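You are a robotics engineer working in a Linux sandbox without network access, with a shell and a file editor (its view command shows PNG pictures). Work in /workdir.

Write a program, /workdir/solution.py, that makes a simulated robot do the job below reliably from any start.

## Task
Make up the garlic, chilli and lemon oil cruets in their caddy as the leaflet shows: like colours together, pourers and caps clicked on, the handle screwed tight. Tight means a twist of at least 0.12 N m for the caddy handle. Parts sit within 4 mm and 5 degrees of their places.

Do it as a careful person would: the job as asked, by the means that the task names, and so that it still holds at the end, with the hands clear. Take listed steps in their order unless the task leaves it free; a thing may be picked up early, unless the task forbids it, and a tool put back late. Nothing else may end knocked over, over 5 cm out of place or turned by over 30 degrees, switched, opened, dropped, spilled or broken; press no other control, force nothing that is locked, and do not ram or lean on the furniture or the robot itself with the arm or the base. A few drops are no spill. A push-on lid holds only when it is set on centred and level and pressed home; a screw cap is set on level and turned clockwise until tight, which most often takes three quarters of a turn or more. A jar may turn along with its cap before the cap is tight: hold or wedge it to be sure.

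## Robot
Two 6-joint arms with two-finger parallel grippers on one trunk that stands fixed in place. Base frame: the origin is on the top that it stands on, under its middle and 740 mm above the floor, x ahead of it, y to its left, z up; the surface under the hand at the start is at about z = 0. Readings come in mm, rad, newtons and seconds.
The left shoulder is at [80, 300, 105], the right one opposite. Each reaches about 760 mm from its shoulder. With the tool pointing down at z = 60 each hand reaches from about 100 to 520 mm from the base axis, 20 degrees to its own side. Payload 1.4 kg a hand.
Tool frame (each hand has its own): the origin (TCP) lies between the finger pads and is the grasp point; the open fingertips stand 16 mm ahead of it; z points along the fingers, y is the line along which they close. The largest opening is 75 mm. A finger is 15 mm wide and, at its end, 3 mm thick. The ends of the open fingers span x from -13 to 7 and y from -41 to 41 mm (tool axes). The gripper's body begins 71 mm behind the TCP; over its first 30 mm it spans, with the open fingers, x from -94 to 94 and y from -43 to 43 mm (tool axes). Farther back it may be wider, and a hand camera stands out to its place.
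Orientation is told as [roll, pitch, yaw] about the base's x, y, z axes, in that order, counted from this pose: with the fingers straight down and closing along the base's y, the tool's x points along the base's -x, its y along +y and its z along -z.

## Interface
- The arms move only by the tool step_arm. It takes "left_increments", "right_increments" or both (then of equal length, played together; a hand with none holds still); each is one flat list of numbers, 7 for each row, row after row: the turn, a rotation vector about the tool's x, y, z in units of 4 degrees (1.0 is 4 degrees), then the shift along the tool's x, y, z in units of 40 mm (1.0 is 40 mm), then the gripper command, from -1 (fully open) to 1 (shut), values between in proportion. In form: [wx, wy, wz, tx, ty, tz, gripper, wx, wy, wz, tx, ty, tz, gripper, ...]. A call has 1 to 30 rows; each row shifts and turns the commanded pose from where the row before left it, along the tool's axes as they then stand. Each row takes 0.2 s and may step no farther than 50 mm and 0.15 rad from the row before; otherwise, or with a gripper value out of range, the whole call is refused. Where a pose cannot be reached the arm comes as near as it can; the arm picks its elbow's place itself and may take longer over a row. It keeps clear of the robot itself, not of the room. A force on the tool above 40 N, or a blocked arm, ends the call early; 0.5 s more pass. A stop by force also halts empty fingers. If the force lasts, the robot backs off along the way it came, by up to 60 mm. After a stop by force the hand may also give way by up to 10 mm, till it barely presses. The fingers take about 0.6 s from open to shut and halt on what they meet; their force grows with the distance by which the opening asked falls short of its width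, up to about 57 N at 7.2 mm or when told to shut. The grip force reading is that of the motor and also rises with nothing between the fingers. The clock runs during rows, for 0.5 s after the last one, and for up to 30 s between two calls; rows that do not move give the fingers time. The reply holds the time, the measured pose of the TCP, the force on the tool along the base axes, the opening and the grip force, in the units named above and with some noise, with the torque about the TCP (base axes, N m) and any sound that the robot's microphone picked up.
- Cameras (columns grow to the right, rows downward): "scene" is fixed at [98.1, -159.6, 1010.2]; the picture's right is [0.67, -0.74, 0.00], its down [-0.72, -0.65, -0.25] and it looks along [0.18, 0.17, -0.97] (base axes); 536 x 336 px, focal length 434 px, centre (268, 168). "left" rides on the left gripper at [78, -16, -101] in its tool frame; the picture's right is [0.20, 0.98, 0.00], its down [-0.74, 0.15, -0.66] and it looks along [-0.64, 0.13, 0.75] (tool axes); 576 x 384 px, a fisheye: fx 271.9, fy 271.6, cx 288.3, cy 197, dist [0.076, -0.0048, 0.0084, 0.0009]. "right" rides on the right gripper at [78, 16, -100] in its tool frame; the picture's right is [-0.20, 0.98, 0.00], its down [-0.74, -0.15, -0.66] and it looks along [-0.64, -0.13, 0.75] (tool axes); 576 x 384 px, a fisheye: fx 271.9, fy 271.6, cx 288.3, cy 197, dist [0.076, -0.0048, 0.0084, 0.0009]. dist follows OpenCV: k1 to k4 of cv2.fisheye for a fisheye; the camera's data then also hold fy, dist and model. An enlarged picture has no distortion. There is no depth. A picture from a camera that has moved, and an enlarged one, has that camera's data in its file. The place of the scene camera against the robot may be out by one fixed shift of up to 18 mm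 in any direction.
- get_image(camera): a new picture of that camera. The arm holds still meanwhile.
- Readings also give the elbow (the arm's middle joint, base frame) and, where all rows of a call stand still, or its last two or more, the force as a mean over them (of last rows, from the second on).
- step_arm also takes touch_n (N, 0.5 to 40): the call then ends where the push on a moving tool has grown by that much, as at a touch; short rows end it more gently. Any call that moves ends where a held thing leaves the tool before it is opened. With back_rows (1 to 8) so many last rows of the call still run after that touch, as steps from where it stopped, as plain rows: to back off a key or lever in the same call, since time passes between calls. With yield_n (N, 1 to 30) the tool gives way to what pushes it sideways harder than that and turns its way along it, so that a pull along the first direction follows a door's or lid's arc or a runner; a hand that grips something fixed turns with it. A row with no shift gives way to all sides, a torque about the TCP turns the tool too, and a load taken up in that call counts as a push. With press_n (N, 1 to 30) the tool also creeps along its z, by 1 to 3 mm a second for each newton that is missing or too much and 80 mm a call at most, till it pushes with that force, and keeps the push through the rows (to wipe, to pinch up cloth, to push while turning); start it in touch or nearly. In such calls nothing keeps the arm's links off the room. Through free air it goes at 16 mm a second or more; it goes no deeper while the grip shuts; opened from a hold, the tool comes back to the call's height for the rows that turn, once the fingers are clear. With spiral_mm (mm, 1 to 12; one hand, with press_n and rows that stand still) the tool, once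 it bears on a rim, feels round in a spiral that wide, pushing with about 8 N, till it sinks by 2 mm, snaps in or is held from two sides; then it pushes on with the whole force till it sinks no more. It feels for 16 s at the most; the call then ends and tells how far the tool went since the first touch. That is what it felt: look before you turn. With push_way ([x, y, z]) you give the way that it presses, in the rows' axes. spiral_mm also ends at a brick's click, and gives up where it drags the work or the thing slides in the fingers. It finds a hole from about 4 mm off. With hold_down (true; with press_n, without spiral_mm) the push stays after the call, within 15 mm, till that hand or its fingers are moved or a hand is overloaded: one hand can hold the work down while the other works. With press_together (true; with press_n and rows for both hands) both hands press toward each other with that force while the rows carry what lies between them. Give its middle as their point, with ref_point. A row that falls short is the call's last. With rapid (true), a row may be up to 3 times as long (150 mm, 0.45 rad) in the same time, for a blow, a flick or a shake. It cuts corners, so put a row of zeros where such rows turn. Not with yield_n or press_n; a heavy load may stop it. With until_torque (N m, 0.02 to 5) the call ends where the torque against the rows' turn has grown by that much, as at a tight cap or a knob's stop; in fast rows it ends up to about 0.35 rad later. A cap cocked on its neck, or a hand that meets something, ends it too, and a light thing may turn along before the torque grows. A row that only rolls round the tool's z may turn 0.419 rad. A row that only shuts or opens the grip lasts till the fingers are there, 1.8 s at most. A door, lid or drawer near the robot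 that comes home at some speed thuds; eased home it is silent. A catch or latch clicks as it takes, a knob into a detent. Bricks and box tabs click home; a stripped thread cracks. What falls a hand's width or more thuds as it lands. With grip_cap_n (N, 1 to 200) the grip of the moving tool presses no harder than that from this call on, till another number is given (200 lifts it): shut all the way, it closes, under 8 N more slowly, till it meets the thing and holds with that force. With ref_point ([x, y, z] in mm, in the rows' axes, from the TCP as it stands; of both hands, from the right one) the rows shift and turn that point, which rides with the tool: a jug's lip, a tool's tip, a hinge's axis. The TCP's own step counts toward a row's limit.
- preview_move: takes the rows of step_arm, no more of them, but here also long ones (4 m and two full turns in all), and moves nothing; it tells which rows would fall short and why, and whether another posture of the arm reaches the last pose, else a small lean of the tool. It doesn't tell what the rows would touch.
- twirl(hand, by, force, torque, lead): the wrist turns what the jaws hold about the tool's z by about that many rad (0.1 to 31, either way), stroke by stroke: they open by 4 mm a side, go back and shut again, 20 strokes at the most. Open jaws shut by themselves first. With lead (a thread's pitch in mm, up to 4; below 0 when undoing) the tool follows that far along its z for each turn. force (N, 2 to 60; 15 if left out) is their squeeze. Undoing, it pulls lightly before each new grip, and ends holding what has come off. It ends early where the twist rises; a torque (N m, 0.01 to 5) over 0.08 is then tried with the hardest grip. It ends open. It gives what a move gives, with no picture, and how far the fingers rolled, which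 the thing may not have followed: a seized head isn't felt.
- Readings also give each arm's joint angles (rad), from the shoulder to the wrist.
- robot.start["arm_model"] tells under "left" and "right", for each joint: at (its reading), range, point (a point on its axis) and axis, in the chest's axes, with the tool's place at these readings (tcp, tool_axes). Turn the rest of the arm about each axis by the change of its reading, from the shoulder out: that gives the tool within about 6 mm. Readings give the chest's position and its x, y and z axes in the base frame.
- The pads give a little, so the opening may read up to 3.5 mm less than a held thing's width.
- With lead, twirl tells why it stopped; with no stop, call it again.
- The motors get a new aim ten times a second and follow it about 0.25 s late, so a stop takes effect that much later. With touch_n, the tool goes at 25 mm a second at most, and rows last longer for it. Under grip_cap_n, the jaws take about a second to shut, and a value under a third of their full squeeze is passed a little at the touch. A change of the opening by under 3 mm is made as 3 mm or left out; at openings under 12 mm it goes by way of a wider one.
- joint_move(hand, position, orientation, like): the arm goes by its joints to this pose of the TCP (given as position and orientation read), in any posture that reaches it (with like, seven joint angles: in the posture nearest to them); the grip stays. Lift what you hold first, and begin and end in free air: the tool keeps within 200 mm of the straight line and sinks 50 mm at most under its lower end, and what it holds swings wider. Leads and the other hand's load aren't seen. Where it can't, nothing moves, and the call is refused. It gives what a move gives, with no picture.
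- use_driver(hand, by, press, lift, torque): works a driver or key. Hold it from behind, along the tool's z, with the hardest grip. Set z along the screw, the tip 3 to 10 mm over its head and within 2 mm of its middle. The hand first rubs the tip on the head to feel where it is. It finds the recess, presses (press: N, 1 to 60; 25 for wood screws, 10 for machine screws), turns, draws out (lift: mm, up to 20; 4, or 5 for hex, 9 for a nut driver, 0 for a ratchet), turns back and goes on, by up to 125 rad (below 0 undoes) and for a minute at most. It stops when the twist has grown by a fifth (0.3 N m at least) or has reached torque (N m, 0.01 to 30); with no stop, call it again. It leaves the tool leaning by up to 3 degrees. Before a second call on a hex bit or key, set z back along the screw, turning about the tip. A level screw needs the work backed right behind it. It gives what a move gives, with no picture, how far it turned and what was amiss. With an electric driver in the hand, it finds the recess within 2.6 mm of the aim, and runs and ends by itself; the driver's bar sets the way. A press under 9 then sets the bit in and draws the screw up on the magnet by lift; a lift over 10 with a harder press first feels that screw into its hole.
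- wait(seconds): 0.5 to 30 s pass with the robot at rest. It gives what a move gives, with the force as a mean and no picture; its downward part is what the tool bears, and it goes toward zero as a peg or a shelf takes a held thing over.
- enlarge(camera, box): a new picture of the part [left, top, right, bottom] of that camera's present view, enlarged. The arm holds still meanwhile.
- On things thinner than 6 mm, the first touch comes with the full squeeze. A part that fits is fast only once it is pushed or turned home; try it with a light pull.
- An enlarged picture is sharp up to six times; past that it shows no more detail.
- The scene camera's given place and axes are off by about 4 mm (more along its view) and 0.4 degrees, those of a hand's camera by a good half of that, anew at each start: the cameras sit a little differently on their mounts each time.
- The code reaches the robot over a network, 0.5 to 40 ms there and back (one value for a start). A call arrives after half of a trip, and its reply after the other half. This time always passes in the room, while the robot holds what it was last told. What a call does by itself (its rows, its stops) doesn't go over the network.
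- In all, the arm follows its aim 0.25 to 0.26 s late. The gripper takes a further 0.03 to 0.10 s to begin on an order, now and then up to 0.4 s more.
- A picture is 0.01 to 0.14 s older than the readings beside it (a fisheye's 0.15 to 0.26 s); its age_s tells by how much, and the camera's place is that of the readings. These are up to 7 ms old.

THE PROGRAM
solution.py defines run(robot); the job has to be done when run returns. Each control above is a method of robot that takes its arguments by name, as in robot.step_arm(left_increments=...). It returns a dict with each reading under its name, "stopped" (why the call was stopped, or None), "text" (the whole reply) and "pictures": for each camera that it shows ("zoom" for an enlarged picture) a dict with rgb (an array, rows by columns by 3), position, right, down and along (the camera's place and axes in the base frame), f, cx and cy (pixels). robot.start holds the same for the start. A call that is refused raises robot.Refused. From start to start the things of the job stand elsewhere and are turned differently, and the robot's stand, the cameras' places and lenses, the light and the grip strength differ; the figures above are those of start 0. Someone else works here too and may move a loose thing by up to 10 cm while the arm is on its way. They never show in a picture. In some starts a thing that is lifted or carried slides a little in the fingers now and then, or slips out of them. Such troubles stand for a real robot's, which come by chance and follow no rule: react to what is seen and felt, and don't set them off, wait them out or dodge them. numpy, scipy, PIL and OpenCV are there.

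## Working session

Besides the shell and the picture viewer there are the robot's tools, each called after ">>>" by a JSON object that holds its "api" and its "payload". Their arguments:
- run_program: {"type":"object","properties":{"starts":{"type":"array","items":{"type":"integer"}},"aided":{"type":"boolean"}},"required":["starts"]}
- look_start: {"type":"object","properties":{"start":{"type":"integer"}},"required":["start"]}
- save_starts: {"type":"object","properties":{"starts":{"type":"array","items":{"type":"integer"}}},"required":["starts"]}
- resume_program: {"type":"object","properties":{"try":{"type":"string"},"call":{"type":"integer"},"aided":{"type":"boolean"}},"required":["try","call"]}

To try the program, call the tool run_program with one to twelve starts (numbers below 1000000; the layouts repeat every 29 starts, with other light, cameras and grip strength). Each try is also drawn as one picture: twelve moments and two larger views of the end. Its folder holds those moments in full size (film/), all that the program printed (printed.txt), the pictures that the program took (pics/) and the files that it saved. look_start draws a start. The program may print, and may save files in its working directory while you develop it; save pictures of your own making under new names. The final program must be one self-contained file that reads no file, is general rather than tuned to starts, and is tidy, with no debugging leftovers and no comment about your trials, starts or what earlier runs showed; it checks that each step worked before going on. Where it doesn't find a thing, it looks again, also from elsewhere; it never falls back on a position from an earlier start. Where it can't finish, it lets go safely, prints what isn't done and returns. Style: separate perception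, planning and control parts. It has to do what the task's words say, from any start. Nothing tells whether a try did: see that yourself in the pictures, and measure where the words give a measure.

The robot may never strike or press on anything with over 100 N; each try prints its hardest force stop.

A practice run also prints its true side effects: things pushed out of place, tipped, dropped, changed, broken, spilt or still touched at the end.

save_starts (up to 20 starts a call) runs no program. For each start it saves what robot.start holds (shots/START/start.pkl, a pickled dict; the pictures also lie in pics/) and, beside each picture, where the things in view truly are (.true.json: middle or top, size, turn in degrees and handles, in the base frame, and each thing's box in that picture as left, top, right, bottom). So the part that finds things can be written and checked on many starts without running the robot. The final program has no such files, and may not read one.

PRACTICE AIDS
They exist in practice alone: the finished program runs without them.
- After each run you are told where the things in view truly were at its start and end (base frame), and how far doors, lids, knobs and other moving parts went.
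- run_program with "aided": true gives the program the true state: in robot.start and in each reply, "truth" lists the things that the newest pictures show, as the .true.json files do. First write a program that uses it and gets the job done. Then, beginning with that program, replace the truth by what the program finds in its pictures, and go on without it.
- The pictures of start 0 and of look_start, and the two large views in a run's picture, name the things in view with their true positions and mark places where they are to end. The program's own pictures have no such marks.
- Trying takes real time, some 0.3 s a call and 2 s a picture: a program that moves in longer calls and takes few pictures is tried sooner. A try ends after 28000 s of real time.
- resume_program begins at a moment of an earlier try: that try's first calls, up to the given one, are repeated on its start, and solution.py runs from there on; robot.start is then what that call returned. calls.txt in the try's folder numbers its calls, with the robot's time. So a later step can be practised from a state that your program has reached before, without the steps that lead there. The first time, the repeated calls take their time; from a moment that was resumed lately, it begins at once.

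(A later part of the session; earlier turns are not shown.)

```bash
cd /workdir && cat src/a_model.py
```

```text
"""Makes up three oil cruets in their caddy, in the order of the leaflet.

The program has five parts: models of the robot and of the parts, perception,
planning, control, and the job itself. Lengths are in mm, angles in rad, and a
pose is a 4 x 4 matrix in the base frame unless its name says otherwise.
"""
import itertools
import math
from collections import Counter, namedtuple
from contextlib import contextmanager, suppress

import cv2
import numpy as np
from scipy.spatial import ConvexHull

# ======================================================================
# Models: geometry
# ======================================================================

DEG = math.pi / 180
UP = np.array([0.0, 0.0, 1.0])
TOOL_DOWN = np.diag([-1.0, 1.0, -1.0])


def norm(v):
    return float(np.linalg.norm(v))


def unit(v):
    return v / (np.linalg.norm(v, axis=-1, keepdims=True) + 1e-12)


def ramp(x, low, high):
    return np.clip((x - low) / (high - low), 0, 1)


def wrap(angle):
    return (angle + math.pi) % (2 * math.pi) - math.pi


def level(heading):
    """The level unit vector with this heading."""
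    return np.array([math.cos(heading), math.sin(heading), 0.0])


def heading_of(v):
    return math.atan2(v[1], v[0])


def rot(vector):
    return cv2.Rodrigues(np.array(vector, float))[0]


def rot_vector(matrix):
    skew = (matrix - matrix.T)[[2, 0, 1], [1, 2, 0]] / 2
    cos = (np.trace(matrix) - 1) / 2
    if cos < -0.9:
        return cv2.Rodrigues(np.ascontiguousarray(matrix))[0].ravel()
    return unit(skew) * math.atan2(norm(skew), cos)


def rot_onto(a, b):
    """The least rotation that takes direction a to direction b."""
    axis = np.cross(a, b)
    if norm(axis) < 1e-9:
        axis = np.cross(a, [0.6, 0.8, 0.0])
    return rot(unit(axis) * math.atan2(norm(np.cross(a, b)), np.dot(a, b)))


def pose(position=(0, 0, 0), rotation=None):
    out = np.eye(4)
    out[:3, 3] = position
    if rotation is not None:
        out[:3, :3] = rotation
    return out


def inverse(p):
    return pose(-p[:3, :3].T @ p[:3, 3], p[:3, :3].T)


def apply(p, points):
    return np.asarray(points, float) @ p[:3, :3].T + p[:3, 3]


def shifted(p, shift):
    return pose(p[:3, 3] + shift, p[:3, :3])


def turned(p, vector, about):
    """The pose p turned by a rotation vector about a point."""
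    r = rot(vector)
    return pose(about - r @ about, r) @ p


def motion(twist):
    """The small motion with this shift (first three) and turn (last three)."""
    return pose(twist[:3], rot(twist[3:]))


def twist_of(p):
    return np.r_[p[:3, 3], rot_vector(p[:3, :3])]


def adjoint(p):
    """Takes twists from the frame p to the frame that p is given in."""
    out = np.zeros((6, 6))
    out[:3, :3] = out[3:, 3:] = p[:3, :3]
    out[:3, 3:] = np.cross(p[:3, 3], p[:3, :3].T).T
    return out


def lean_of(p):
    """How far the z axis of a pose is from upright."""
    return math.acos(np.clip(p[2, 2], -1, 1))


def between(a, b, share):
    turn = rot_vector(a[:3, :3].T @ b[:3, :3])
    return pose(a[:3, 3] + share * (b[:3, 3] - a[:3, 3]), a[:3, :3] @ rot(share * turn))


def steps_in(a, b, shift, turn):
    """How many steps of this shift and turn lie between two poses."""
    change = twist_of(inverse(a) @ b)
    return max(norm(change[:3]) / shift, norm(change[3:]) / turn)


def spun_like(model, p):
    """The pose p, turned about its z axis to be as near as can be to the model pose."""
    return pose(p[:3, 3], rot_onto(model[:3, 2], p[:3, 2]) @ model[:3, :3])


def tool_rotation(heading, tilt):
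    """Fingers down with the camera behind, then tilted forward to the heading."""
    return rot(UP * heading) @ rot([0, -tilt, 0]) @ TOOL_DOWN


# ======================================================================
# Models: the robot
# ======================================================================

SIDES = ("left", "right")
MOVING_JOINTS = [0, 1, 3, 4, 5, 6]
MAX_OPENING = 75.0
FINGERTIP = 16.0

# The two edges of a finger that its camera sees against the background, from
# the tip back: x, distance outward from the pad's face, z (tool axes).
FINGER_BACK = np.array([(-5.6, 0.3, 16), (-18.6, 0.27, 1.6), (-39.5, 1.7, -21.6),
                        (-56, 2.84, -39.6)])
FINGER_FRONT = np.array([(5.4, 2.94, 14.9), (5.55, 7.65, -11.9), (5.7, 12.4, -23.7),
                         (5.7, 18.8, -39)])


def other_side(side):
    return SIDES[side == SIDES[0]]


def read_pose(reading, side):
    """The tool's pose as a reading gives it."""
    roll, pitch, yaw = np.eye(3) * reading[side + "_orientation"]
    return pose(reading[side + "_position"], rot(yaw) @ rot(pitch) @ rot(roll) @ TOOL_DOWN)


class Kinematics:
    """An arm as its motors reckon it: a base turn, three pitch joints, a side tilt, a roll."""

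    SHOULDER_OUT, UPPER_ARM, FOREARM, WRIST_DROP = 20.0, 264.0, np.array([245.0, 0, 60.0]), 74.0
    WRIST_IN_TOOL = np.array([-44.0, 0.0, -166.3])
    LINK_KG = (1.2, 0.9, 0.6, 1.0)
    STIFFNESS = np.array([80, 80, 80, 10, 10, 10]) * 1000.0

    def __init__(self, start, side):
        model = start["arm_model"][side]
        self.limits = np.array(model["range"])[MOVING_JOINTS]
        self.base = np.array([*model["point"][0][:2], start["chest position"][2]])
        self.hand = math.copysign(1, model["axis"][0][2])

    def chain(self, q):
        """The tool's pose, a point on each joint's axis, and these axes."""
        frame = rot(UP * self.hand * q[0])
        across = frame[:, 1]
        shoulder = self.base + self.SHOULDER_OUT * frame[:, 0]
        elbow = shoulder + frame @ rot([0, q[1], 0]) @ (self.UPPER_ARM * UP)
        pitch = elbow + frame @ rot([0, q[1] + q[2] - math.pi / 2, 0]) @ self.FOREARM
        frame = frame @ rot([0, q[1] + q[2] + q[3] - math.pi, 0])
        wrist = pitch - self.WRIST_DROP * frame[:, 2]
        side_axis = -self.hand * frame[:, 0]
        frame = rot(side_axis * (q[4] - math.pi / 2)) @ frame
        roll_axis = -self.hand * frame[:, 2]
        frame = rot(roll_axis * q[5]) @ frame @ TOOL_DOWN
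        tool = pose(wrist - frame @ self.WRIST_IN_TOOL, frame)
        points = np.array([self.base, shoulder, elbow, pitch, wrist, wrist])
        axes = np.array([self.hand * UP, across, across, across, side_axis, roll_axis])
        return tool, points, axes

    def solve(self, tool):
        """Joint angles for a tool pose, whatever their limits; None beyond the arm's length."""
        wrist = apply(tool, self.WRIST_IN_TOOL) - self.base
        turn = heading_of(wrist)
        m = rot(-UP * turn) @ tool[:3, :3] @ TOOL_DOWN
        pitch = math.atan2(m[0, 2], m[2, 2])
        out = math.hypot(*wrist[:2]) - self.SHOULDER_OUT + self.WRIST_DROP * math.sin(pitch)
        high = wrist[2] + self.WRIST_DROP * math.cos(pitch)
        span, upper, fore = math.hypot(out, high), self.UPPER_ARM, norm(self.FOREARM)
        bend = (span ** 2 - upper ** 2 - fore ** 2) / (2 * upper * fore)
        if abs(bend) >= 1:
            return None
        bend = math.acos(bend)
        shoulder = math.atan2(out, high) - math.atan2(
            fore * math.sin(bend), upper + fore * math.cos(bend))
        elbow = bend + math.atan2(self.FOREARM[2], self.FOREARM[0])
        return np.array([self.hand * turn, shoulder, elbow, pitch + math.pi - shoulder - elbow,
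                         math.pi / 2 + self.hand * math.asin(np.clip(m[1, 2], -1, 1)),
                         -self.hand * math.atan2(m[1, 0], m[1, 1])])

    def joint_twists(self, q):
        """The twist (base frame) that each joint gives the tool, as columns."""
        _, points, axes = self.chain(q)
        return np.vstack([np.cross(points, axes).T, axes.T])

    def aim_for(self, tool, force, point):
        """The pose to command so that the soft arm stands at tool and pushes so at a point."""
        q = self.solve(tool)
        torques = self.joint_twists(q).T @ np.r_[force, np.cross(point, force)]
        return self.chain(q + torques / self.STIFFNESS)[0]

    def weight_torques(self, q):
        """Roughly what the arm's own weight loads each joint with, in N m."""
        tool, points, axes = self.chain(q)
        middles = [*(points[1:4] + points[2:5]) / 2, apply(tool, [-35, 0, -100])]
        torques = np.zeros(6)
        for middle, kg, joints in zip(middles, self.LINK_KG, (2, 3, 4, 6)):
            arm = middle - points[:joints]
            torques[:joints] += 0.00981 * kg * (
                arm[:, 0] * axes[:joints, 1] - arm[:, 1] * axes[:joints, 0])
        return torques


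# ======================================================================
# Models: the parts
# ======================================================================

PLAIN, WHITE, RED, YELLOW, OWN = range(5)
COLOURS = {WHITE: "white", RED: "red", YELLOW: "yellow"}
TRAY_FLOOR, TRAY_RIM = 4.0, 10.0
TRAY_HALF = np.array([115.0, 120.0])
STAND_ROW = 70.0
CRUET_TRAY_RADIUS = 152.0
CADDY_FLOOR = 14.0
RING_SPREAD = 52.0
STUD_TOP = 26.0


class Lathe:
    """A surface of revolution about an upright axis.

    profile: (radius, height) corners, going outward, up, then inward.
    tint: its colour, one for all faces or one for each.
    creases: the corners that show as an edge even where both faces are seen.
    trust: how much its edges count in a fit.
    """

    def __init__(self, profile, tint=PLAIN, creases=(), trust=1.0, opaque=True, at=(0, 0, 0)):
        self.profile = np.array(profile, float)
        self.tints = np.broadcast_to(tint, len(profile) - 1)
        self.creases, self.trust, self.opaque = creases, trust, opaque
        self.at = np.array(at, float)


def ring_place(colour):
    """The middle of a ring's floor in the caddy's frame."""
    return RING_SPREAD * level(120 * DEG * (colour - WHITE)) + CADDY_FLOOR * UP


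RING = [(29, 0), (31.5, 0), (31.5, 15.3), (30.8, 16), (27.5, 16), (26.8, 15.3), (26.8, 0), (29, 0)]
# The first lathe of a part is its head: the piece that is easiest to pick out.
SHAPES = {
    "caddy": [
        Lathe([(0, 2), (88, 2), (88, 12), (86, 14), (0, 14)], trust=0.4),
        Lathe([(0, 14), (3, 14), (3, 25), (2, STUD_TOP), (0, STUD_TOP)]),
        *[Lathe(RING, colour, at=ring_place(colour)) for colour in COLOURS]],
    "cruet": [
        Lathe([(26, 55), (26, 40), (26.2, 40), (26.2, 70), (26, 70), (26, 55)],
              (PLAIN, OWN, OWN, OWN, PLAIN), creases=(2, 3)),
        Lathe([(0, 0), (24, 0), (26, 2), (26, 39), (25.9, 39)], trust=0.3, opaque=False),
        Lathe([(26, 74), (19, 92), (19, 100), (22, 100), (22, 103), (19, 103), (19, 114),
               (18, 115), (0, 115)], trust=0.3, opaque=False)],
    "infuser": [
        Lathe([(0, 85), (18, 85), (18, 88), (12.5, 88), (12.5, 98), (11.5, 99), (0, 99)],
              OWN, creases=(2, 4)),
        Lathe([(0, 0), (10, 0), *[(14, z) for z in (5, 7.5, 26, 28, 45, 47, 64, 66, 85)], (0, 85)],
              creases=range(3, 10), trust=0.25)],
    "pourer": [
        Lathe([(0, 0), (23.5, 0), (23.5, 29), (21.5, 31), (0, 31)], OWN, creases=(2,)),
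        Lathe([(7, 31), (7, 41.7), (4, 41.7), (4, 57), (3, 58), (0, 58)], trust=0.5)],
    "cap": [
        Lathe([(0, 19), (4.5, 19), (4.5, 0), (8, 0), (8, 19.2), (5.2, 22), (0, 22)], OWN)],
    "handle": [
        Lathe([(0, 190), (7, 190), (14, 196), (14, 214), (10, 220), (0, 220)]),
        Lathe([(0, 0), (9, 0), (9, 24), (4, 30), (4, 190)], creases=(2,))],
    "infuser stand": [
        Lathe([(0, 0), (20, 0), (20, 21.5), (16, 21.5), (16, 1), (0, 1)], creases=(2,))],
    "handle stand": [
        Lathe([(0, 0), (13, 0), (13, 20), (10, 20), (10, 1), (0, 1)], creases=(2,))],
    "tray": [],
    "ring": [Lathe(RING, OWN)],
}

# The room that each kind of thing takes up, as cylinders: radius, foot, top.
BULK = {
    "caddy": [(88, 0, 14), (84, 14, 30)],
    "cruet": [(26, 0, 80), (22.5, 80, 115)],
    "infuser": [(14, 0, 85), (18, 85, 88), (12.5, 88, 99)],
    "pourer": [(23.5, 0, 31), (7, 31, 42), (4, 42, 58)],
    "cap": [(8, 0, 22)],
    "handle": [(9, 0, 30), (4, 30, 190), (14, 190, 220)],
    "infuser stand": [(20, 0, 21.5)],
    "handle stand": [(13, 0, 20)],
    "tray": [(0, 0, TRAY_RIM)],
}

# How a part is handled: the width it is gripped by, the lowest that a fingertip
# may come on it, what it sits on and how high on that, how far above its seat it
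# comes clear and how far above it the fit gets close, the hardest push on it, the
# lean from which it rights itself, and the heights about its seat worth a look.
Handling = namedtuple("Handling", "width lowest support seat clear entry push rights sight")
HANDLING = {
    "cruet": Handling(52, 51, "caddy", CADDY_FLOOR, 16, 16, 0, 10 * DEG, (0, 16)),
    "infuser": Handling(25, 90.5, "cruet", 30, 85, 85, 0, 0, (0, 85)),
    "pourer": Handling(47, 8, "cruet", 103.7, 26, 14.5, 30, 14 * DEG, (-65, 0)),
    "cap": Handling(16, 5, "pourer", 42, 16, 16, 24, 16 * DEG, (-42, 0)),
    "handle": Handling(28, 194, "caddy", CADDY_FLOOR, 16, 12, 0, 0, (0, 55)),
}
THREAD_LENGTH, THREAD_PITCH = 4.0, 1.0
TIGHT_TWIST = 0.22

# Other places by which a fallen part can be held, only to lay it down elsewhere:
# how high on it, and how wide it is there.
OTHER_HOLDS = {"cruet": [(55, 52), (25, 52)], "infuser": [(55, 28), (30, 28)],
               "pourer": [(15, 47)], "cap": [(10, 16)], "handle": [(140, 8), (170, 8), (90, 8)]}
# The slope of a part's axis when it lies on its side.
LYING_SLOPE = {"cruet": 0, "infuser": 4 / 85, "pourer": 0, "cap": 0, "handle": 5 / 196}


def height_of(kind):
    return BULK[kind][-1][2]


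def width_of(kind):
    return 2 * max(radius for radius, _, _ in BULK[kind])


def head_of(kind):
    """The middle of a part's head, in its own frame."""
    heights = SHAPES[kind][0].profile[:, 1]
    return UP * (heights.min() + heights.max()) / 2


def lowest_of(kind, where):
    """The height of the lowest point of a part with this pose."""
    return min(where[2, 3] + z * where[2, 2] - radius * math.hypot(*where[2, :2])
               for radius, *ends in BULK[kind] for z in ends)


def set_on(kind, where, floor):
    """A part's pose, raised or lowered till the part touches a top of this height."""
    return shifted(where, UP * (floor - lowest_of(kind, where)))


def leaning_pose(kind, under, heading, lean):
    """A part that touches a top, its middle over the point under, leaning toward the heading."""
    rotation = rot(UP * heading) @ rot([0, lean, 0])
    return set_on(kind, pose(under - rotation[:, 2] * height_of(kind) / 2, rotation), under[2])


def lying_pose(kind, under, heading):
    return leaning_pose(kind, under, heading, math.pi / 2 - LYING_SLOPE[kind])


def end_for_end(kind, where):
    """A part's pose, turned over about its middle."""
    return where @ pose(UP * height_of(kind), rot([math.pi, 0, 0]))


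def directions(count, only_level):
    """(heading, lean) pairs, as dense as if so many were spread evenly over the sphere."""
    if only_level:
        return [(heading, math.pi / 2) for heading in np.arange(0, 2 * math.pi, 3 / count ** 0.5)]
    index = np.arange(count)
    return zip(index * math.pi * (3 - math.sqrt(5)), np.arccos(1 - 2 * (index + 0.5) / count))
```

```bash
cd /workdir && cat src/e_plan.py
```

```text
# ======================================================================
# Planning: room for the arm
# ======================================================================

def finger_points():
    """Points on one finger, closed to the middle, as (x, y, z, radius)."""
    rows = []
    for z in (16, 11, 5, -2, -10, -19, -29, -40, -50, -60):
        back = -5.6 - 0.9 * (16 - z)
        thick = np.interp(-z, [-15, 12, 24, 60], [3, 7.7, 12.4, 27])
        rows += [(x, y, z, 0) for x in np.linspace(back, 5.6, 2 + int((5.6 - back) / 12))
                 for y in (0, thick)]
    return np.array(rows)


FINGER_POINTS = finger_points()
HAND_BALLS = np.array(
    [(x, y, -72, 13) for x in (-80, -60, -40, -20, 0) for y in (-52, -31, -10, 10, 31, 52)]
    + [(-44, 0, z, 36) for z in (-105, -135, -165)] + [(x, 0, -122, 13) for x in (5, 25, 45, 62)])
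CAMERA_BALL = np.array([85, 18, -110, 24])
HAND_BOXES = [(-8, (8, 32), -12, 20), (-30, (30, 50), -60, -12), (-40, (48, 58), -90, -55),
              (-44, (30, 30), -205, -90), (50, (55, 36), -140, -82)]
OWN_FOOT_RADIUS, OWN_FOOT_TOP = 55.0, 170.0
WALL = 660.0


def hand_balls(side, opening):
    """The hand in its tool's frame, as balls."""
    finger = FINGER_POINTS + [0, opening / 2, 0, 0]
    return np.vstack([finger, finger * [1, -1, 1, 1], HAND_BALLS,
                      CAMERA_BALL * [1, -1 if side == "left" else 1, 1, 1]])


def part_balls(kind, where):
    """A part with this pose, as balls along its axis."""
    rows = []
    for radius, foot, top in BULK[kind]:
        for z in np.linspace(foot, top, 2 + int((top - foot) / 12)):
            rows += [(*apply(where, radius * level(k * math.pi / 4) + UP * z), 0) for k in range(8)]
    return np.array(rows)


def moved(balls, by):
    return np.column_stack([apply(by, balls[:, :3]), balls[:, 3]])


def link_balls(points):
    """The arm from its shoulder to its wrist, as balls; points are its joints."""
    shares = np.linspace(0, 1, 6)[:, None]
    middles = np.vstack([a + shares * (b - a) for a, b in zip(points[1:4], points[2:5])])
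    return np.column_stack([middles, np.repeat([45, 45, 40], 6)])


class Obstacles:
    """Upright boxes with rounded corners, each in a frame of its own.

    The tray's rim counts as lower than it is, since a fingertip may brush it.
    """

    BRUSH = 5.0

    def __init__(self):
        self.frames, self.sizes = np.zeros((0, 4, 4)), np.zeros((0, 5))

    def add(self, where, radius, foot, top, half=(0, 0)):
        self.frames = np.concatenate([self.frames, inverse(where)[None]])
        self.sizes = np.vstack([self.sizes, [*half, radius, foot, top]])

    def add_part(self, part):
        if part.kind == "tray":
            for k in range(4):
                half = np.abs(level((k + 1) * math.pi / 2)[:2]) * (TRAY_HALF - 2)
                middle = level(k * math.pi / 2) * [*TRAY_HALF - 2, 0]
                self.add(part.pose @ pose(middle), 1, -10, TRAY_RIM - self.BRUSH, half)
            return
        for radius, foot, top in BULK[part.kind]:
            self.add(part.pose, radius, foot, top)

    def gaps(self, balls):
        """How far each ball stays from the nearest obstacle."""
        local = balls[:, :3] @ self.frames[:, :3, :3].transpose(0, 2, 1) + self.frames[:, None, :3, 3]
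        sizes = self.sizes[:, None]
        out = np.maximum(np.abs(local[..., :2]) - sizes[..., :2], 0)
        beside = np.hypot(out[..., 0], out[..., 1]) - sizes[..., 2]
        above = np.maximum(sizes[..., 3] - local[..., 2], local[..., 2] - sizes[..., 4])
        apart = np.where((beside > 0) & (above > 0), np.hypot(beside, above),
                         np.maximum(beside, above))
        return apart.min(axis=0) - balls[:, 3]


def parking_joints(kinematics):
    """A posture high up and out of the way on the arm's own side."""
    azimuth = 0.45 * np.sign(kinematics.base[1])
    place = kinematics.base * [1, 1, 0] + 190 * level(azimuth) + UP * 300
    return kinematics.solve(pose(place, tool_rotation(azimuth, 36 * DEG)))


class Room:
    """What one arm has to keep clear of, and how much room it has in a posture.

    With alone, the other arm is taken to be parked, wherever it is now.
    """

    JOINT_MARGIN = 2.5 * DEG

    def __init__(self, belief, side, without=(), alone=False):
        self.belief, self.tool = belief, belief.tools[side]
        self.kinematics = self.tool.kinematics
        self.things, self.own_foot = Obstacles(), Obstacles()
        self.own_foot.add(pose([*self.kinematics.base[:2], 0]), OWN_FOOT_RADIUS, 0, OWN_FOOT_TOP)
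        self.add_fixtures()
        other = belief.tools[other_side(side)]
        self.add_arm(other.kinematics, parking_joints(other.kinematics) if alone else other.joints)
        for part in belief.found_parts():
            if part not in without and part.root is not self.tool:
                self.things.add_part(part)
        held = belief.held_by(self.tool)
        self.load = np.zeros((0, 4)) if held is None else part_balls(held.kind, held.local)

    def add_fixtures(self):
        """The table, the camera's pole, the wall, and what stands behind and beyond the tray."""
        add, tray = self.things.add, self.belief.tray
        add(pose(), 5000, -500, -2)
        add(pose(), 55, 0, 1000)
        add(pose([WALL + 100, 0, 0]), 0, 0, 1000, (100, 2000))
        if tray.known:
            x, y, _ = tray.middle
            add(tray.pose, 0, -10, TRAY_FLOOR - 2, TRAY_HALF)
            add(pose([x + 345, y - 75, 0], rot([0, 0.3, 0])), 0, -100, 340, (191, 250))
            add(pose([400, y - 600, 0]), 0, 0, 70, (500, 300))
        else:
            add(pose([620, -280, 0], rot([0, 0.3, 0])), 0, -100, 340, (191, 400))

    def add_arm(self, kinematics, joints):
        tool, points, _ = kinematics.chain(joints)
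        for a, b in zip([points[0] * [1, 1, 0], *points[1:4]], points[1:5]):
            self.things.add(pose(a, rot_onto(UP, unit(b - a))), 60, -40, norm(b - a) + 40)
        for x, half, foot, top in HAND_BOXES:
            self.things.add(tool @ pose([x, 0, 0]), 10, foot, top, half)

    def cover_unknown(self, top):
        """Takes the whole table to be filled up to this height."""
        self.things.add(pose([600, 0, 0]), 0, -100, top, (460, 900))

    def joints(self, tool):
        """The true joint angles for a tool pose, and their least margin; None if out of reach."""
        joints = self.kinematics.solve(tool)
        if joints is None:
            return None, -1.0
        margin = self.margin(joints)
        return (joints if margin > self.JOINT_MARGIN else None), margin

    def margin(self, joints):
        """How far the joints are from their limits; only a close call is reckoned in full."""
        low, high = self.kinematics.limits.T
        for rounds in (0, 1):
            read = self.tool.joints_to_read(joints, rounds)
            margin = min((read - low).min(), (high - read).min(), read[2] - 28 * DEG)
            if not -2 * DEG < margin < 10 * DEG:
                break
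        return margin

    def gap(self, joints, opening, loaded=True):
        """The least gap between the arm, with what it holds, and anything else."""
        tool, points, _ = self.kinematics.chain(joints)
        hand = hand_balls(self.tool.side, opening)
        if loaded:
            hand = np.vstack([hand, self.load])
        hand = moved(hand, tool)
        return min(self.things.gaps(np.vstack([hand, link_balls(points)])).min(),
                   self.own_foot.gaps(hand).min())

    def sight_gap(self, tool, target, spare):
        """How widely the camera's line of sight passes things, but for its last stretch."""
        eye = apply(tool, self.tool.camera.local[:3, 3])
        steps = np.arange(spare, max(norm(eye - target), spare + 1), 8.0)[:, None]
        line = target + steps * unit(eye - target)
        return self.things.gaps(np.column_stack([line, np.zeros(len(line))])).min()

    # ---- paths

    def leg_is_free(self, a, b, opening, needed):
        """Whether the straight way between two postures keeps the gap that needed asks for."""
        share = 0.0
        length = np.abs(b - a) @ [600, 600, 450, 330, 260, 140] + 1
        while share < 1:
            joints = a + share * (b - a)
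            gap = self.gap(joints, opening)
            spare = gap - needed(joints)
            if spare < 0:
                return False
            share += max(spare, 12) / length
        return True

    def path(self, goal, opening):
        """Postures that lead from the present one to goal, as roomily as can be; None if none do."""
        routes = (self.route(goal, opening, *room) for room in ((14, 0), (10, 40), (6, 90)))
        return next(filter(None, routes), None)

    def route(self, goal, opening, margin, grace):
        """A way to goal whose gaps widen to the margin, from so far beyond its ends on."""
        start = self.tool.joints
        ends = [(self.kinematics.chain(q)[0], self.gap(q, opening)) for q in (start, goal)]

        def needed(joints):
            here = self.kinematics.chain(joints)[0][:3, 3]
            return min(margin, *(gap - 1.5 + 0.12 * max(0, norm(here - end[:3, 3]) - grace)
                                 for end, gap in ends))

        def length(route):
            return sum(np.abs(b - a) @ [5, 4, 3, 2, 1.5, 1] for a, b in zip(route[:-1], route[1:]))

        ways_out, ways_in = ([None, *self.raised(end, opening, needed)] for end, _ in ends)
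        routes = [[q for q in (start, a, middle, b, goal) if q is not None]
                  for middle in (None, parking_joints(self.kinematics))
                  for a in ways_out for b in ways_in]
        known = {}
        for route in sorted(routes, key=length):
            legs = list(zip(route[:-1], route[1:]))
            if any(known.get((id(a), id(b))) is False for a, b in legs):
                continue
            for a, b in legs[::2] + legs[1::2]:
                if (id(a), id(b)) not in known:
                    known[id(a), id(b)] = self.leg_is_free(a, b, opening, needed)
                if not known[id(a), id(b)]:
                    break
            else:
                return route[1:]
        return None

    def raised(self, tool, opening, needed):
        """Free postures above a tool pose, tilted outward as far as the wrist needs it."""
        outward = level(heading_of(tool[:3, 3] - self.kinematics.base))
        postures = []
        for rise, back in itertools.product((35, 75, 120, 180, 240), (0, 70)):
            higher = shifted(tool, UP * rise - outward * back)
            for tilt in np.arange(0, 61, 10) * DEG:
                joints, _ = self.joints(turned(higher, np.cross(outward, UP) * tilt, higher[:3, 3]))
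                if joints is not None:
                    if self.gap(joints, opening) > needed(joints):
                        postures.append(joints)
                    break
        return postures


# ======================================================================
# Planning: grasps and views
# ======================================================================

# A way to hold a part: the tool's pose in the part's frame, the part's width there,
# and the turns of that pose about the part's axis that are worth a try.
Hold = namedtuple("Hold", "cost grasp width turns")
# A way to take a part: the arm, the hold's pose and width, the opening to come with,
# the least gap allowed on the way, how high above the part the hand first stops to
# look, the rests on the table that the part may be brought to (None if it goes to
# its seat), and the tool's pose over that place.
Pick = namedtuple("Pick", "cost side grasp width opening gap rise rests end",
                  defaults=(None, None))
# A pose on the table in which a part may be left, and the cost of going on from there.
Rest = namedtuple("Rest", "cost pose")
# A way to put a part down: the tool's poses from the end back to where it comes from.
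Placing = namedtuple("Placing", "cost way")
LEAST_GAP = 3.0
HOVER = 14.0


@contextmanager
def supposing(part, where):
    """Lets a part rest in this pose for the time being."""
    before = part.parent, part.local
    part.parent, part.local = None, where
    try:
        yield
    finally:
        part.parent, part.local = before


def grasp_at(height, tilt, reach):
    """The tool's pose on a part: tilted from its axis, the tips reaching so far past the axis."""
    rotation = tool_rotation(0, tilt)
    return pose(UP * height - rotation @ [-1, 0, FINGERTIP - reach], rotation)


def usual_grasp(kind, tilt, reach):
    """The grasp that is as low on a part as it may be when the part is put in its place."""
    grasp = grasp_at(0, tilt, reach)
    tips = apply(grasp, [(-5.6, 0, FINGERTIP), (5.6, 0, FINGERTIP)])
    return shifted(grasp, UP * (HANDLING[kind].lowest - tips[:, 2].min()))


def reach_for_depth(tilt, depth):
    """The reach with which a fingertip's leading corner lies so deep beyond a part's axis."""
    return (depth - 5.6 * abs(math.cos(tilt))) / max(abs(math.sin(tilt)), 0.4)


def downward_in(where):
    """The heading, in a part's own frame, of the side that faces down."""
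    return heading_of(-where[2, :3])


def spun(angle):
    return pose(rotation=rot(UP * angle))


class Planner:
    """Chooses arms, grasps, places to put things and places to look from."""

    HEADINGS = np.arange(0, 360, 15) * DEG
    TILTS = np.array([20, 25, 15, 30, 10, 35, 40, 45, 50, 0, -10, -20]) * DEG
    STEEP_TILTS = np.array([55, 50, 45, 60, 65, 40, 30, 20, 10]) * DEG
    PITCHES = np.array([0, 15, -15, 30, -30, 45, -45]) * DEG
    DEPTHS = [(0, 8), (0.2, 6), (1.4, 3.5), (4, 2)]
    ROLLS = np.array([0, 20, -20, 40, -40]) * DEG
    AWKWARD = 9.0

    def __init__(self, belief):
        self.belief = belief
        self.random = np.random.default_rng(0)

    @staticmethod
    def posture_cost(room, tools):
        """How awkward the tool poses are for the arm; None if one is out of reach."""
        cost = 0.0
        for tool in tools:
            joints, margin = room.joints(tool)
            if joints is None:
                return None
            cost = max(cost, 3 * ramp(margin, 14 * DEG, 2 * DEG) ** 2
                       + 0.25 * (joints[4] - math.pi / 2) ** 2 + 0.08 * joints[5] ** 2)
        return cost

    @staticmethod
    def crowding_cost(room, tools, opening, least, limit):
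        """The cost of coming near things at these poses; None if too near or beyond limit."""
        cost = 0.0
        for tool in tools:
            gap = room.gap(room.kinematics.solve(tool), opening, False) if limit > 0 else -math.inf
            cost = max(cost, 0.15 * max(0, 7.5 - gap) ** 2)
            if gap < least or cost >= limit:
                return None
        return cost

    def station(self, room, options, openings, least, limit):
        """The cheapest of the options (cost, tool poses, point to see) with one of the openings.

        Each opening comes with its cost. Gives (cost, index, opening), or None if
        none costs less than limit.
        """
        ranked = []
        for index, (cost, tools, _) in enumerate(options):
            awkward = self.posture_cost(room, tools) if cost < limit else None
            if awkward is not None:
                ranked.append((cost + awkward, index))
        best = None
        for cost, index in sorted(ranked):
            if cost >= limit:
                break
            _, tools, target = options[index]
            cost += 1.5 * ramp(room.sight_gap(tools[0], target, 38), 10, -10)
            for extra, opening in openings:
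                crowding = self.crowding_cost(room, tools, opening, least, limit - cost - extra)
                if crowding is not None:
                    limit = cost + extra + crowding
                    best = limit, index, opening
        return best

    # ---- putting down

    def ways_to_seat(self, room, part, grasp):
        """The handle comes in sideways between two cruets, the other parts from above."""
        handling, seat = HANDLING[part.kind], self.belief.seat_pose(part)
        top = UP * (handling.clear + HOVER)
        tracks = [[0 * top, top / 3, 2 * top / 3, top]]
        if part.kind == "handle":
            gaps = [seat[:3, :3] @ -unit(ring_place(colour) * [1, 1, 0]) for colour in COLOURS]
            tracks = [[0 * top, top, top + 50 * gap, top + 105 * gap] for gap in gaps]
            tracks = [track for track in tracks if room.things.gaps(
                part_balls(part.kind, shifted(seat, track[-1]))).min() > 8]
        for track, heading in itertools.product(tracks, self.HEADINGS):
            yield (0, [shifted(seat @ spun(heading) @ grasp, shift) for shift in track],
                   apply(seat, UP * handling.entry))

    def ways_to_rest(self, part, grasp, rests):
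        """A squat part may be let go leaning, where the hand could not stand it upright."""
        most = HANDLING[part.kind].rights
        for rest in rests:
            lying, floor = lean_of(rest.pose) > 25 * DEG, lowest_of(part.kind, rest.pose)
            fingers_down = downward_in(rest.pose) - heading_of(grasp[:3, 2]) if lying else 0
            for share in (0,) if lying or not most else (0, -0.4, 0.4, -0.7, 0.7, -1, 1):
                lean = pose(rotation=rot(grasp[:3, 1] * share * most))
                for turn in self.HEADINGS + fingers_down:
                    end = set_on(part.kind, rest.pose @ spun(turn) @ lean, floor)
                    if (end @ grasp)[2, 2] < -0.3:
                        yield (rest.cost + 2 * share ** 2,
                               [shifted(end @ grasp, UP * up) for up in (0, 20, 45)], end[:3, 3])

    def placing(self, room, part, grasp, width, rests, limit=math.inf):
        """The best way to bring a part in this grasp to one of the rests, or else its seat."""
        options = list(self.ways_to_seat(room, part, grasp) if rests is None
                       else self.ways_to_rest(part, grasp, rests))
        best = self.station(room, options, [(0, width + 10)], LEAST_GAP, limit)
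        return best and Placing(best[0], options[best[1]][1])

    def clutter(self, part):
        """What a part left on the table has to stay clear of; the handle may lie across a rim."""
        things, rims = Obstacles(), part.kind != "handle"
        if rims:
            things.add(pose(self.belief.cruet_tray), CRUET_TRAY_RADIUS, 0, TRAY_RIM)
        for tool in self.belief.tools.values():
            things.add(pose(tool.kinematics.base * [1, 1, 0]), 100, 0, TRAY_RIM)
        for other in self.belief.found_parts():
            if other is not part and (rims or other.kind != "tray"):
                things.add_part(other)
        return things

    def free_spots(self, part, count):
        """Some clear spots between the middles of the trays, the roomiest first."""
        belief, chosen = self.belief, []
        x, y = np.meshgrid(np.arange(170, 341, 10.0),
                           np.arange(belief.tray.middle[1] - 60, belief.cruet_tray[1], 10))
        spots = np.column_stack([x.ravel(), y.ravel(), np.zeros(x.size)])
        spots[:, 2] = belief.floor_heights(spots)
        gaps = self.clutter(part).gaps(np.column_stack([spots + UP * 4, np.zeros(len(spots))]))
        merits = np.minimum(gaps, 80) - 0.03 * np.linalg.norm(spots - part.middle, axis=1)
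        merits[gaps < width_of(part.kind) / 2 + 14] = -math.inf
        while len(chosen) < count and merits.max() > -math.inf:
            chosen.append(spots[merits.argmax()])
            merits[np.linalg.norm(spots - chosen[-1], axis=1) < 45] = -math.inf
        return chosen

    def lying_poses(self, part):
        """Poses of the part on its side, at free spots and turned every way."""
        things = self.clutter(part)
        poses = (lying_pose(part.kind, spot, heading)
                 for spot in self.free_spots(part, 6) for heading in self.HEADINGS[::2])
        return [where for where in poses if things.gaps(part_balls(part.kind, where)).min() > 7]

    def useful_rests(self, part, poses, onward_rests, count):
        """The first few of the poses from which the part can be taken on."""
        rests = []
        for where in poses:
            with supposing(part, where):
                onward = self.pick(part, onward_rests)
            if onward:
                rests.append(Rest(onward.cost, where))
            if len(rests) == count:
                break
        return [rest._replace(cost=rest.cost - min(r.cost for r in rests)) for rest in rests]

    def any_rests(self, part):
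        """Rests for a held part that cannot be brought to where it was meant to go."""
        rests = []
        if part.kind != "handle":
            rests += [Rest(0, pose(spot)) for spot in self.free_spots(part, 5)]
        if part.kind != "cruet" or not part.upright:
            rests += [Rest(6, where) for where in self.lying_poses(part)]
        return rests

    @staticmethod
    def stroke(room, tool, axis):
        """How far the hand can swing about the handle: counter-clockwise, and clockwise."""
        ends, opening = [], HANDLING["handle"].width + 12
        for way in (1, -1):
            angle = 0.0
            while angle < 80 * DEG:
                joints, margin = room.joints(turned(tool, UP * way * (angle + 4 * DEG), axis))
                if margin < 5 * DEG or room.gap(joints, opening, False) < 5:
                    break
                angle += 4 * DEG
            ends.append(angle)
        return ends

    # ---- picking up

    def holds(self, part, to_lay):
        """Holds that suit the way the part rests; there are more if it is only to be laid down."""
        kind, width, lean = part.kind, HANDLING[part.kind].width, lean_of(part.pose)
        if part.upright:
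            best_tilt = (10 if HANDLING[kind].push else 20) * DEG
            for tilt in self.TILTS:
                yield Hold(4 * (tilt - best_tilt) ** 2, usual_grasp(kind, tilt, 7), width,
                           self.HEADINGS)
            return
        for (cost, depth), way in itertools.product(self.DEPTHS, (1, -1)):
            turns = downward_in(part.pose) + (way < 0) * math.pi + self.ROLLS
            if lean > 160 * DEG:
                turns = self.HEADINGS
            for tilt in way * self.STEEP_TILTS[np.abs(self.STEEP_TILTS - lean) < 55 * DEG]:
                grasp = usual_grasp(kind, tilt, reach_for_depth(tilt, depth))
                yield Hold(cost, grasp, width, turns)
                if kind == "cap":
                    yield Hold(cost + 1.5, shifted(grasp, UP * 4), width, turns)
            for (height, across), pitch in itertools.product(OTHER_HOLDS[kind] * to_lay, self.PITCHES):
                tilt = way * min(lean + pitch, 150 * DEG)
                yield Hold(cost, grasp_at(height, tilt, reach_for_depth(tilt, depth)), across, turns)
            if to_lay and kind == "cap":
                by_ends = grasp_at(0, math.pi / 2, depth)
                by_ends = pose(head_of(kind), rot([way * math.pi / 2, 0, 0])) @ by_ends
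                yield Hold(cost + 1, by_ends, height_of(kind), downward_in(part.pose) + self.PITCHES)

    def picking(self, room, part, hold, gap, limit):
        """The best way for one arm to come at a part for this hold, or None."""
        height = hold.grasp[2, 3]
        rise = max(45.0, height_of(part.kind) - height + 30) if part.upright else 45.0
        grasps = [spun(turn) @ hold.grasp for turn in hold.turns]
        options = [(0 if part.upright else 4 * (part.pose @ grasp)[2, 1] ** 2,
                    [shifted(part.pose @ grasp, UP * up) for up in (0, 10, 25, rise)],
                    apply(part.pose, UP * height)) for grasp in grasps]
        snug = hold.width + 5 * (part.kind == "infuser")
        best = self.station(room, options, [(0, snug + 16), (0.5, snug + 11), (1.5, snug + 7)],
                            gap, limit)
        return best and Pick(best[0], room.tool.side, grasps[best[1]], hold.width, best[2], gap, rise)

    def pick(self, part, rests, gap=LEAST_GAP):
        """The best pick after which the same hand can bring the part to a rest or its seat."""
        best, to_lay = None, bool(rests) and lean_of(rests[0].pose) > 25 * DEG
        for side in SIDES:
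            room, room_after = (Room(self.belief, side, gone, alone=True) for gone in ([], [part]))
            for hold in self.holds(part, to_lay):
                limit = (best.cost if best else math.inf) - hold.cost
                pick = limit > 0 and self.picking(room, part, hold, gap, limit)
                placing = pick and self.placing(room_after, part, pick.grasp, hold.width, rests,
                                                limit - pick.cost)
                if placing:
                    best = pick._replace(cost=hold.cost + pick.cost + placing.cost, rests=rests,
                                         end=placing.way[-1])
        return best

    def still_fits(self, part, plan):
        """Whether a pick can be made, now that more is known of where things are."""
        room = Room(self.belief, plan.side)
        joints, _ = room.joints(part.pose @ plan.grasp)
        return joints is not None and room.gap(joints, plan.opening) > plan.gap - 1.5

    def next_pick(self, part):
        """The pick that gets a part on: to its seat if it can, else to a better rest.

        A fallen part that has to be pressed home is stood up first. One that lies
        awkwardly is first laid down elsewhere. Tight gaps are the last resort.
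        """
        must_stand = not part.upright and HANDLING[part.kind].push > 0
        onward, pick = None, None if must_stand else self.pick(part, None)
        if must_stand or part.upright and pick is None and part.kind != "handle":
            onward = self.useful_rests(part, map(pose, self.free_spots(part, 12)), None, 4)
            pick = self.pick(part, onward)
        if pick and (part.upright or pick.cost < self.AWKWARD * (1 + part.rested)):
            return pick
        laid = [] if part.upright else self.useful_rests(part, self.lying_poses(part), onward, 8)
        return (self.pick(part, laid) or pick or self.pick(part, onward, 0)
                or self.pick(part, laid, 0))

    # ---- views

    def high_postures(self, room, count):
        """Free postures, drawn at random, in which the camera looks down on the table."""
        draw, base = self.random.uniform, room.kinematics.base
        for _ in range(count):
            azimuth = draw(-1.5, 1.0) * np.sign(base[1])
            place = base * [1, 1, 0] + draw(90, 450) * level(azimuth) + UP * draw(130, 330)
            rotation = tool_rotation(azimuth, draw(5, 45) * DEG) @ rot(UP * draw(-2, 2))
            rotation = rot(level(azimuth) * draw(-0.5, 0.5)) @ rotation
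            joints, _ = room.joints(pose(place, rotation))
            if joints is not None:
                yield joints, pose(place, rotation)

    def sight_worth(self, tool, tool_pose, points, best_distance):
        """How well the camera would see each point from this tool pose, from 0 to 1."""
        camera = tool_pose @ tool.camera.local
        seen = apply(inverse(camera), points)
        uv, distance = tool.lens.project(seen), np.linalg.norm(seen, axis=1)
        inside = np.minimum(uv, tool.lens.size - uv).min(axis=1)
        steep = (camera[2, 3] - points[:, 2]) / distance
        hidden = gripper_hides(tool.opening, tool.camera.local[:3, 3],
                               apply(tool.camera.local, seen), 8)
        slanting = np.interp(steep, (0.25, 0.6, 0.85, 0.95), (0, 1, 1, 0.3))
        return (ramp(inside, 15, 45) * slanting * ~hidden * (seen[:, 2] > 0)
                * np.minimum(1, (best_distance / distance) ** 2))

    def view(self, rooms, points, weights, like=None):
        """Arms and postures that would see most of the weighted points, best first.

        Postures near the one given as like are much preferred.
        """
        views = []
        for room in rooms:
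            tool = room.tool
            for joints, tool_pose in self.high_postures(room, 500):
                worth = weights @ self.sight_worth(tool, tool_pose, points, 330)
                if like is not None:
                    worth *= math.exp(-np.abs(joints - like) @ [1.5, 1.5, 1, 1, 0.7, 0.5])
                views.append((worth * (1 - 0.03 * np.abs(joints - tool.joints).sum()), room, joints))
        views.sort(key=lambda view: -view[0])
        return ((room, joints) for _, room, joints in views
                if room.gap(joints, room.tool.opening) > 20)

    def close_view(self, room, sight, target, taken):
        """Free postures that see a target past all in sight, across the lines taken; best first."""
        tool, views = room.tool, []
        for joints, tool_pose in self.high_postures(room, 2500):
            line = unit(apply(tool_pose, tool.camera.local[:3, 3]) - target)
            fresh = min((1 - (line @ other) ** 2 for other in taken), default=1)
            worth = self.sight_worth(tool, tool_pose, target[None], 220)[0] * (0.05 + fresh)
            if worth > 0:
                views.append((worth * (1 - 0.03 * np.abs(joints - tool.joints).sum()),
                              joints, tool_pose))
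        views.sort(key=lambda view: -view[0])
        return (joints for _, joints, tool_pose in views
                if sight.sight_gap(tool_pose, target, 22) > 7 and room.gap(joints, tool.opening) > 20)
```

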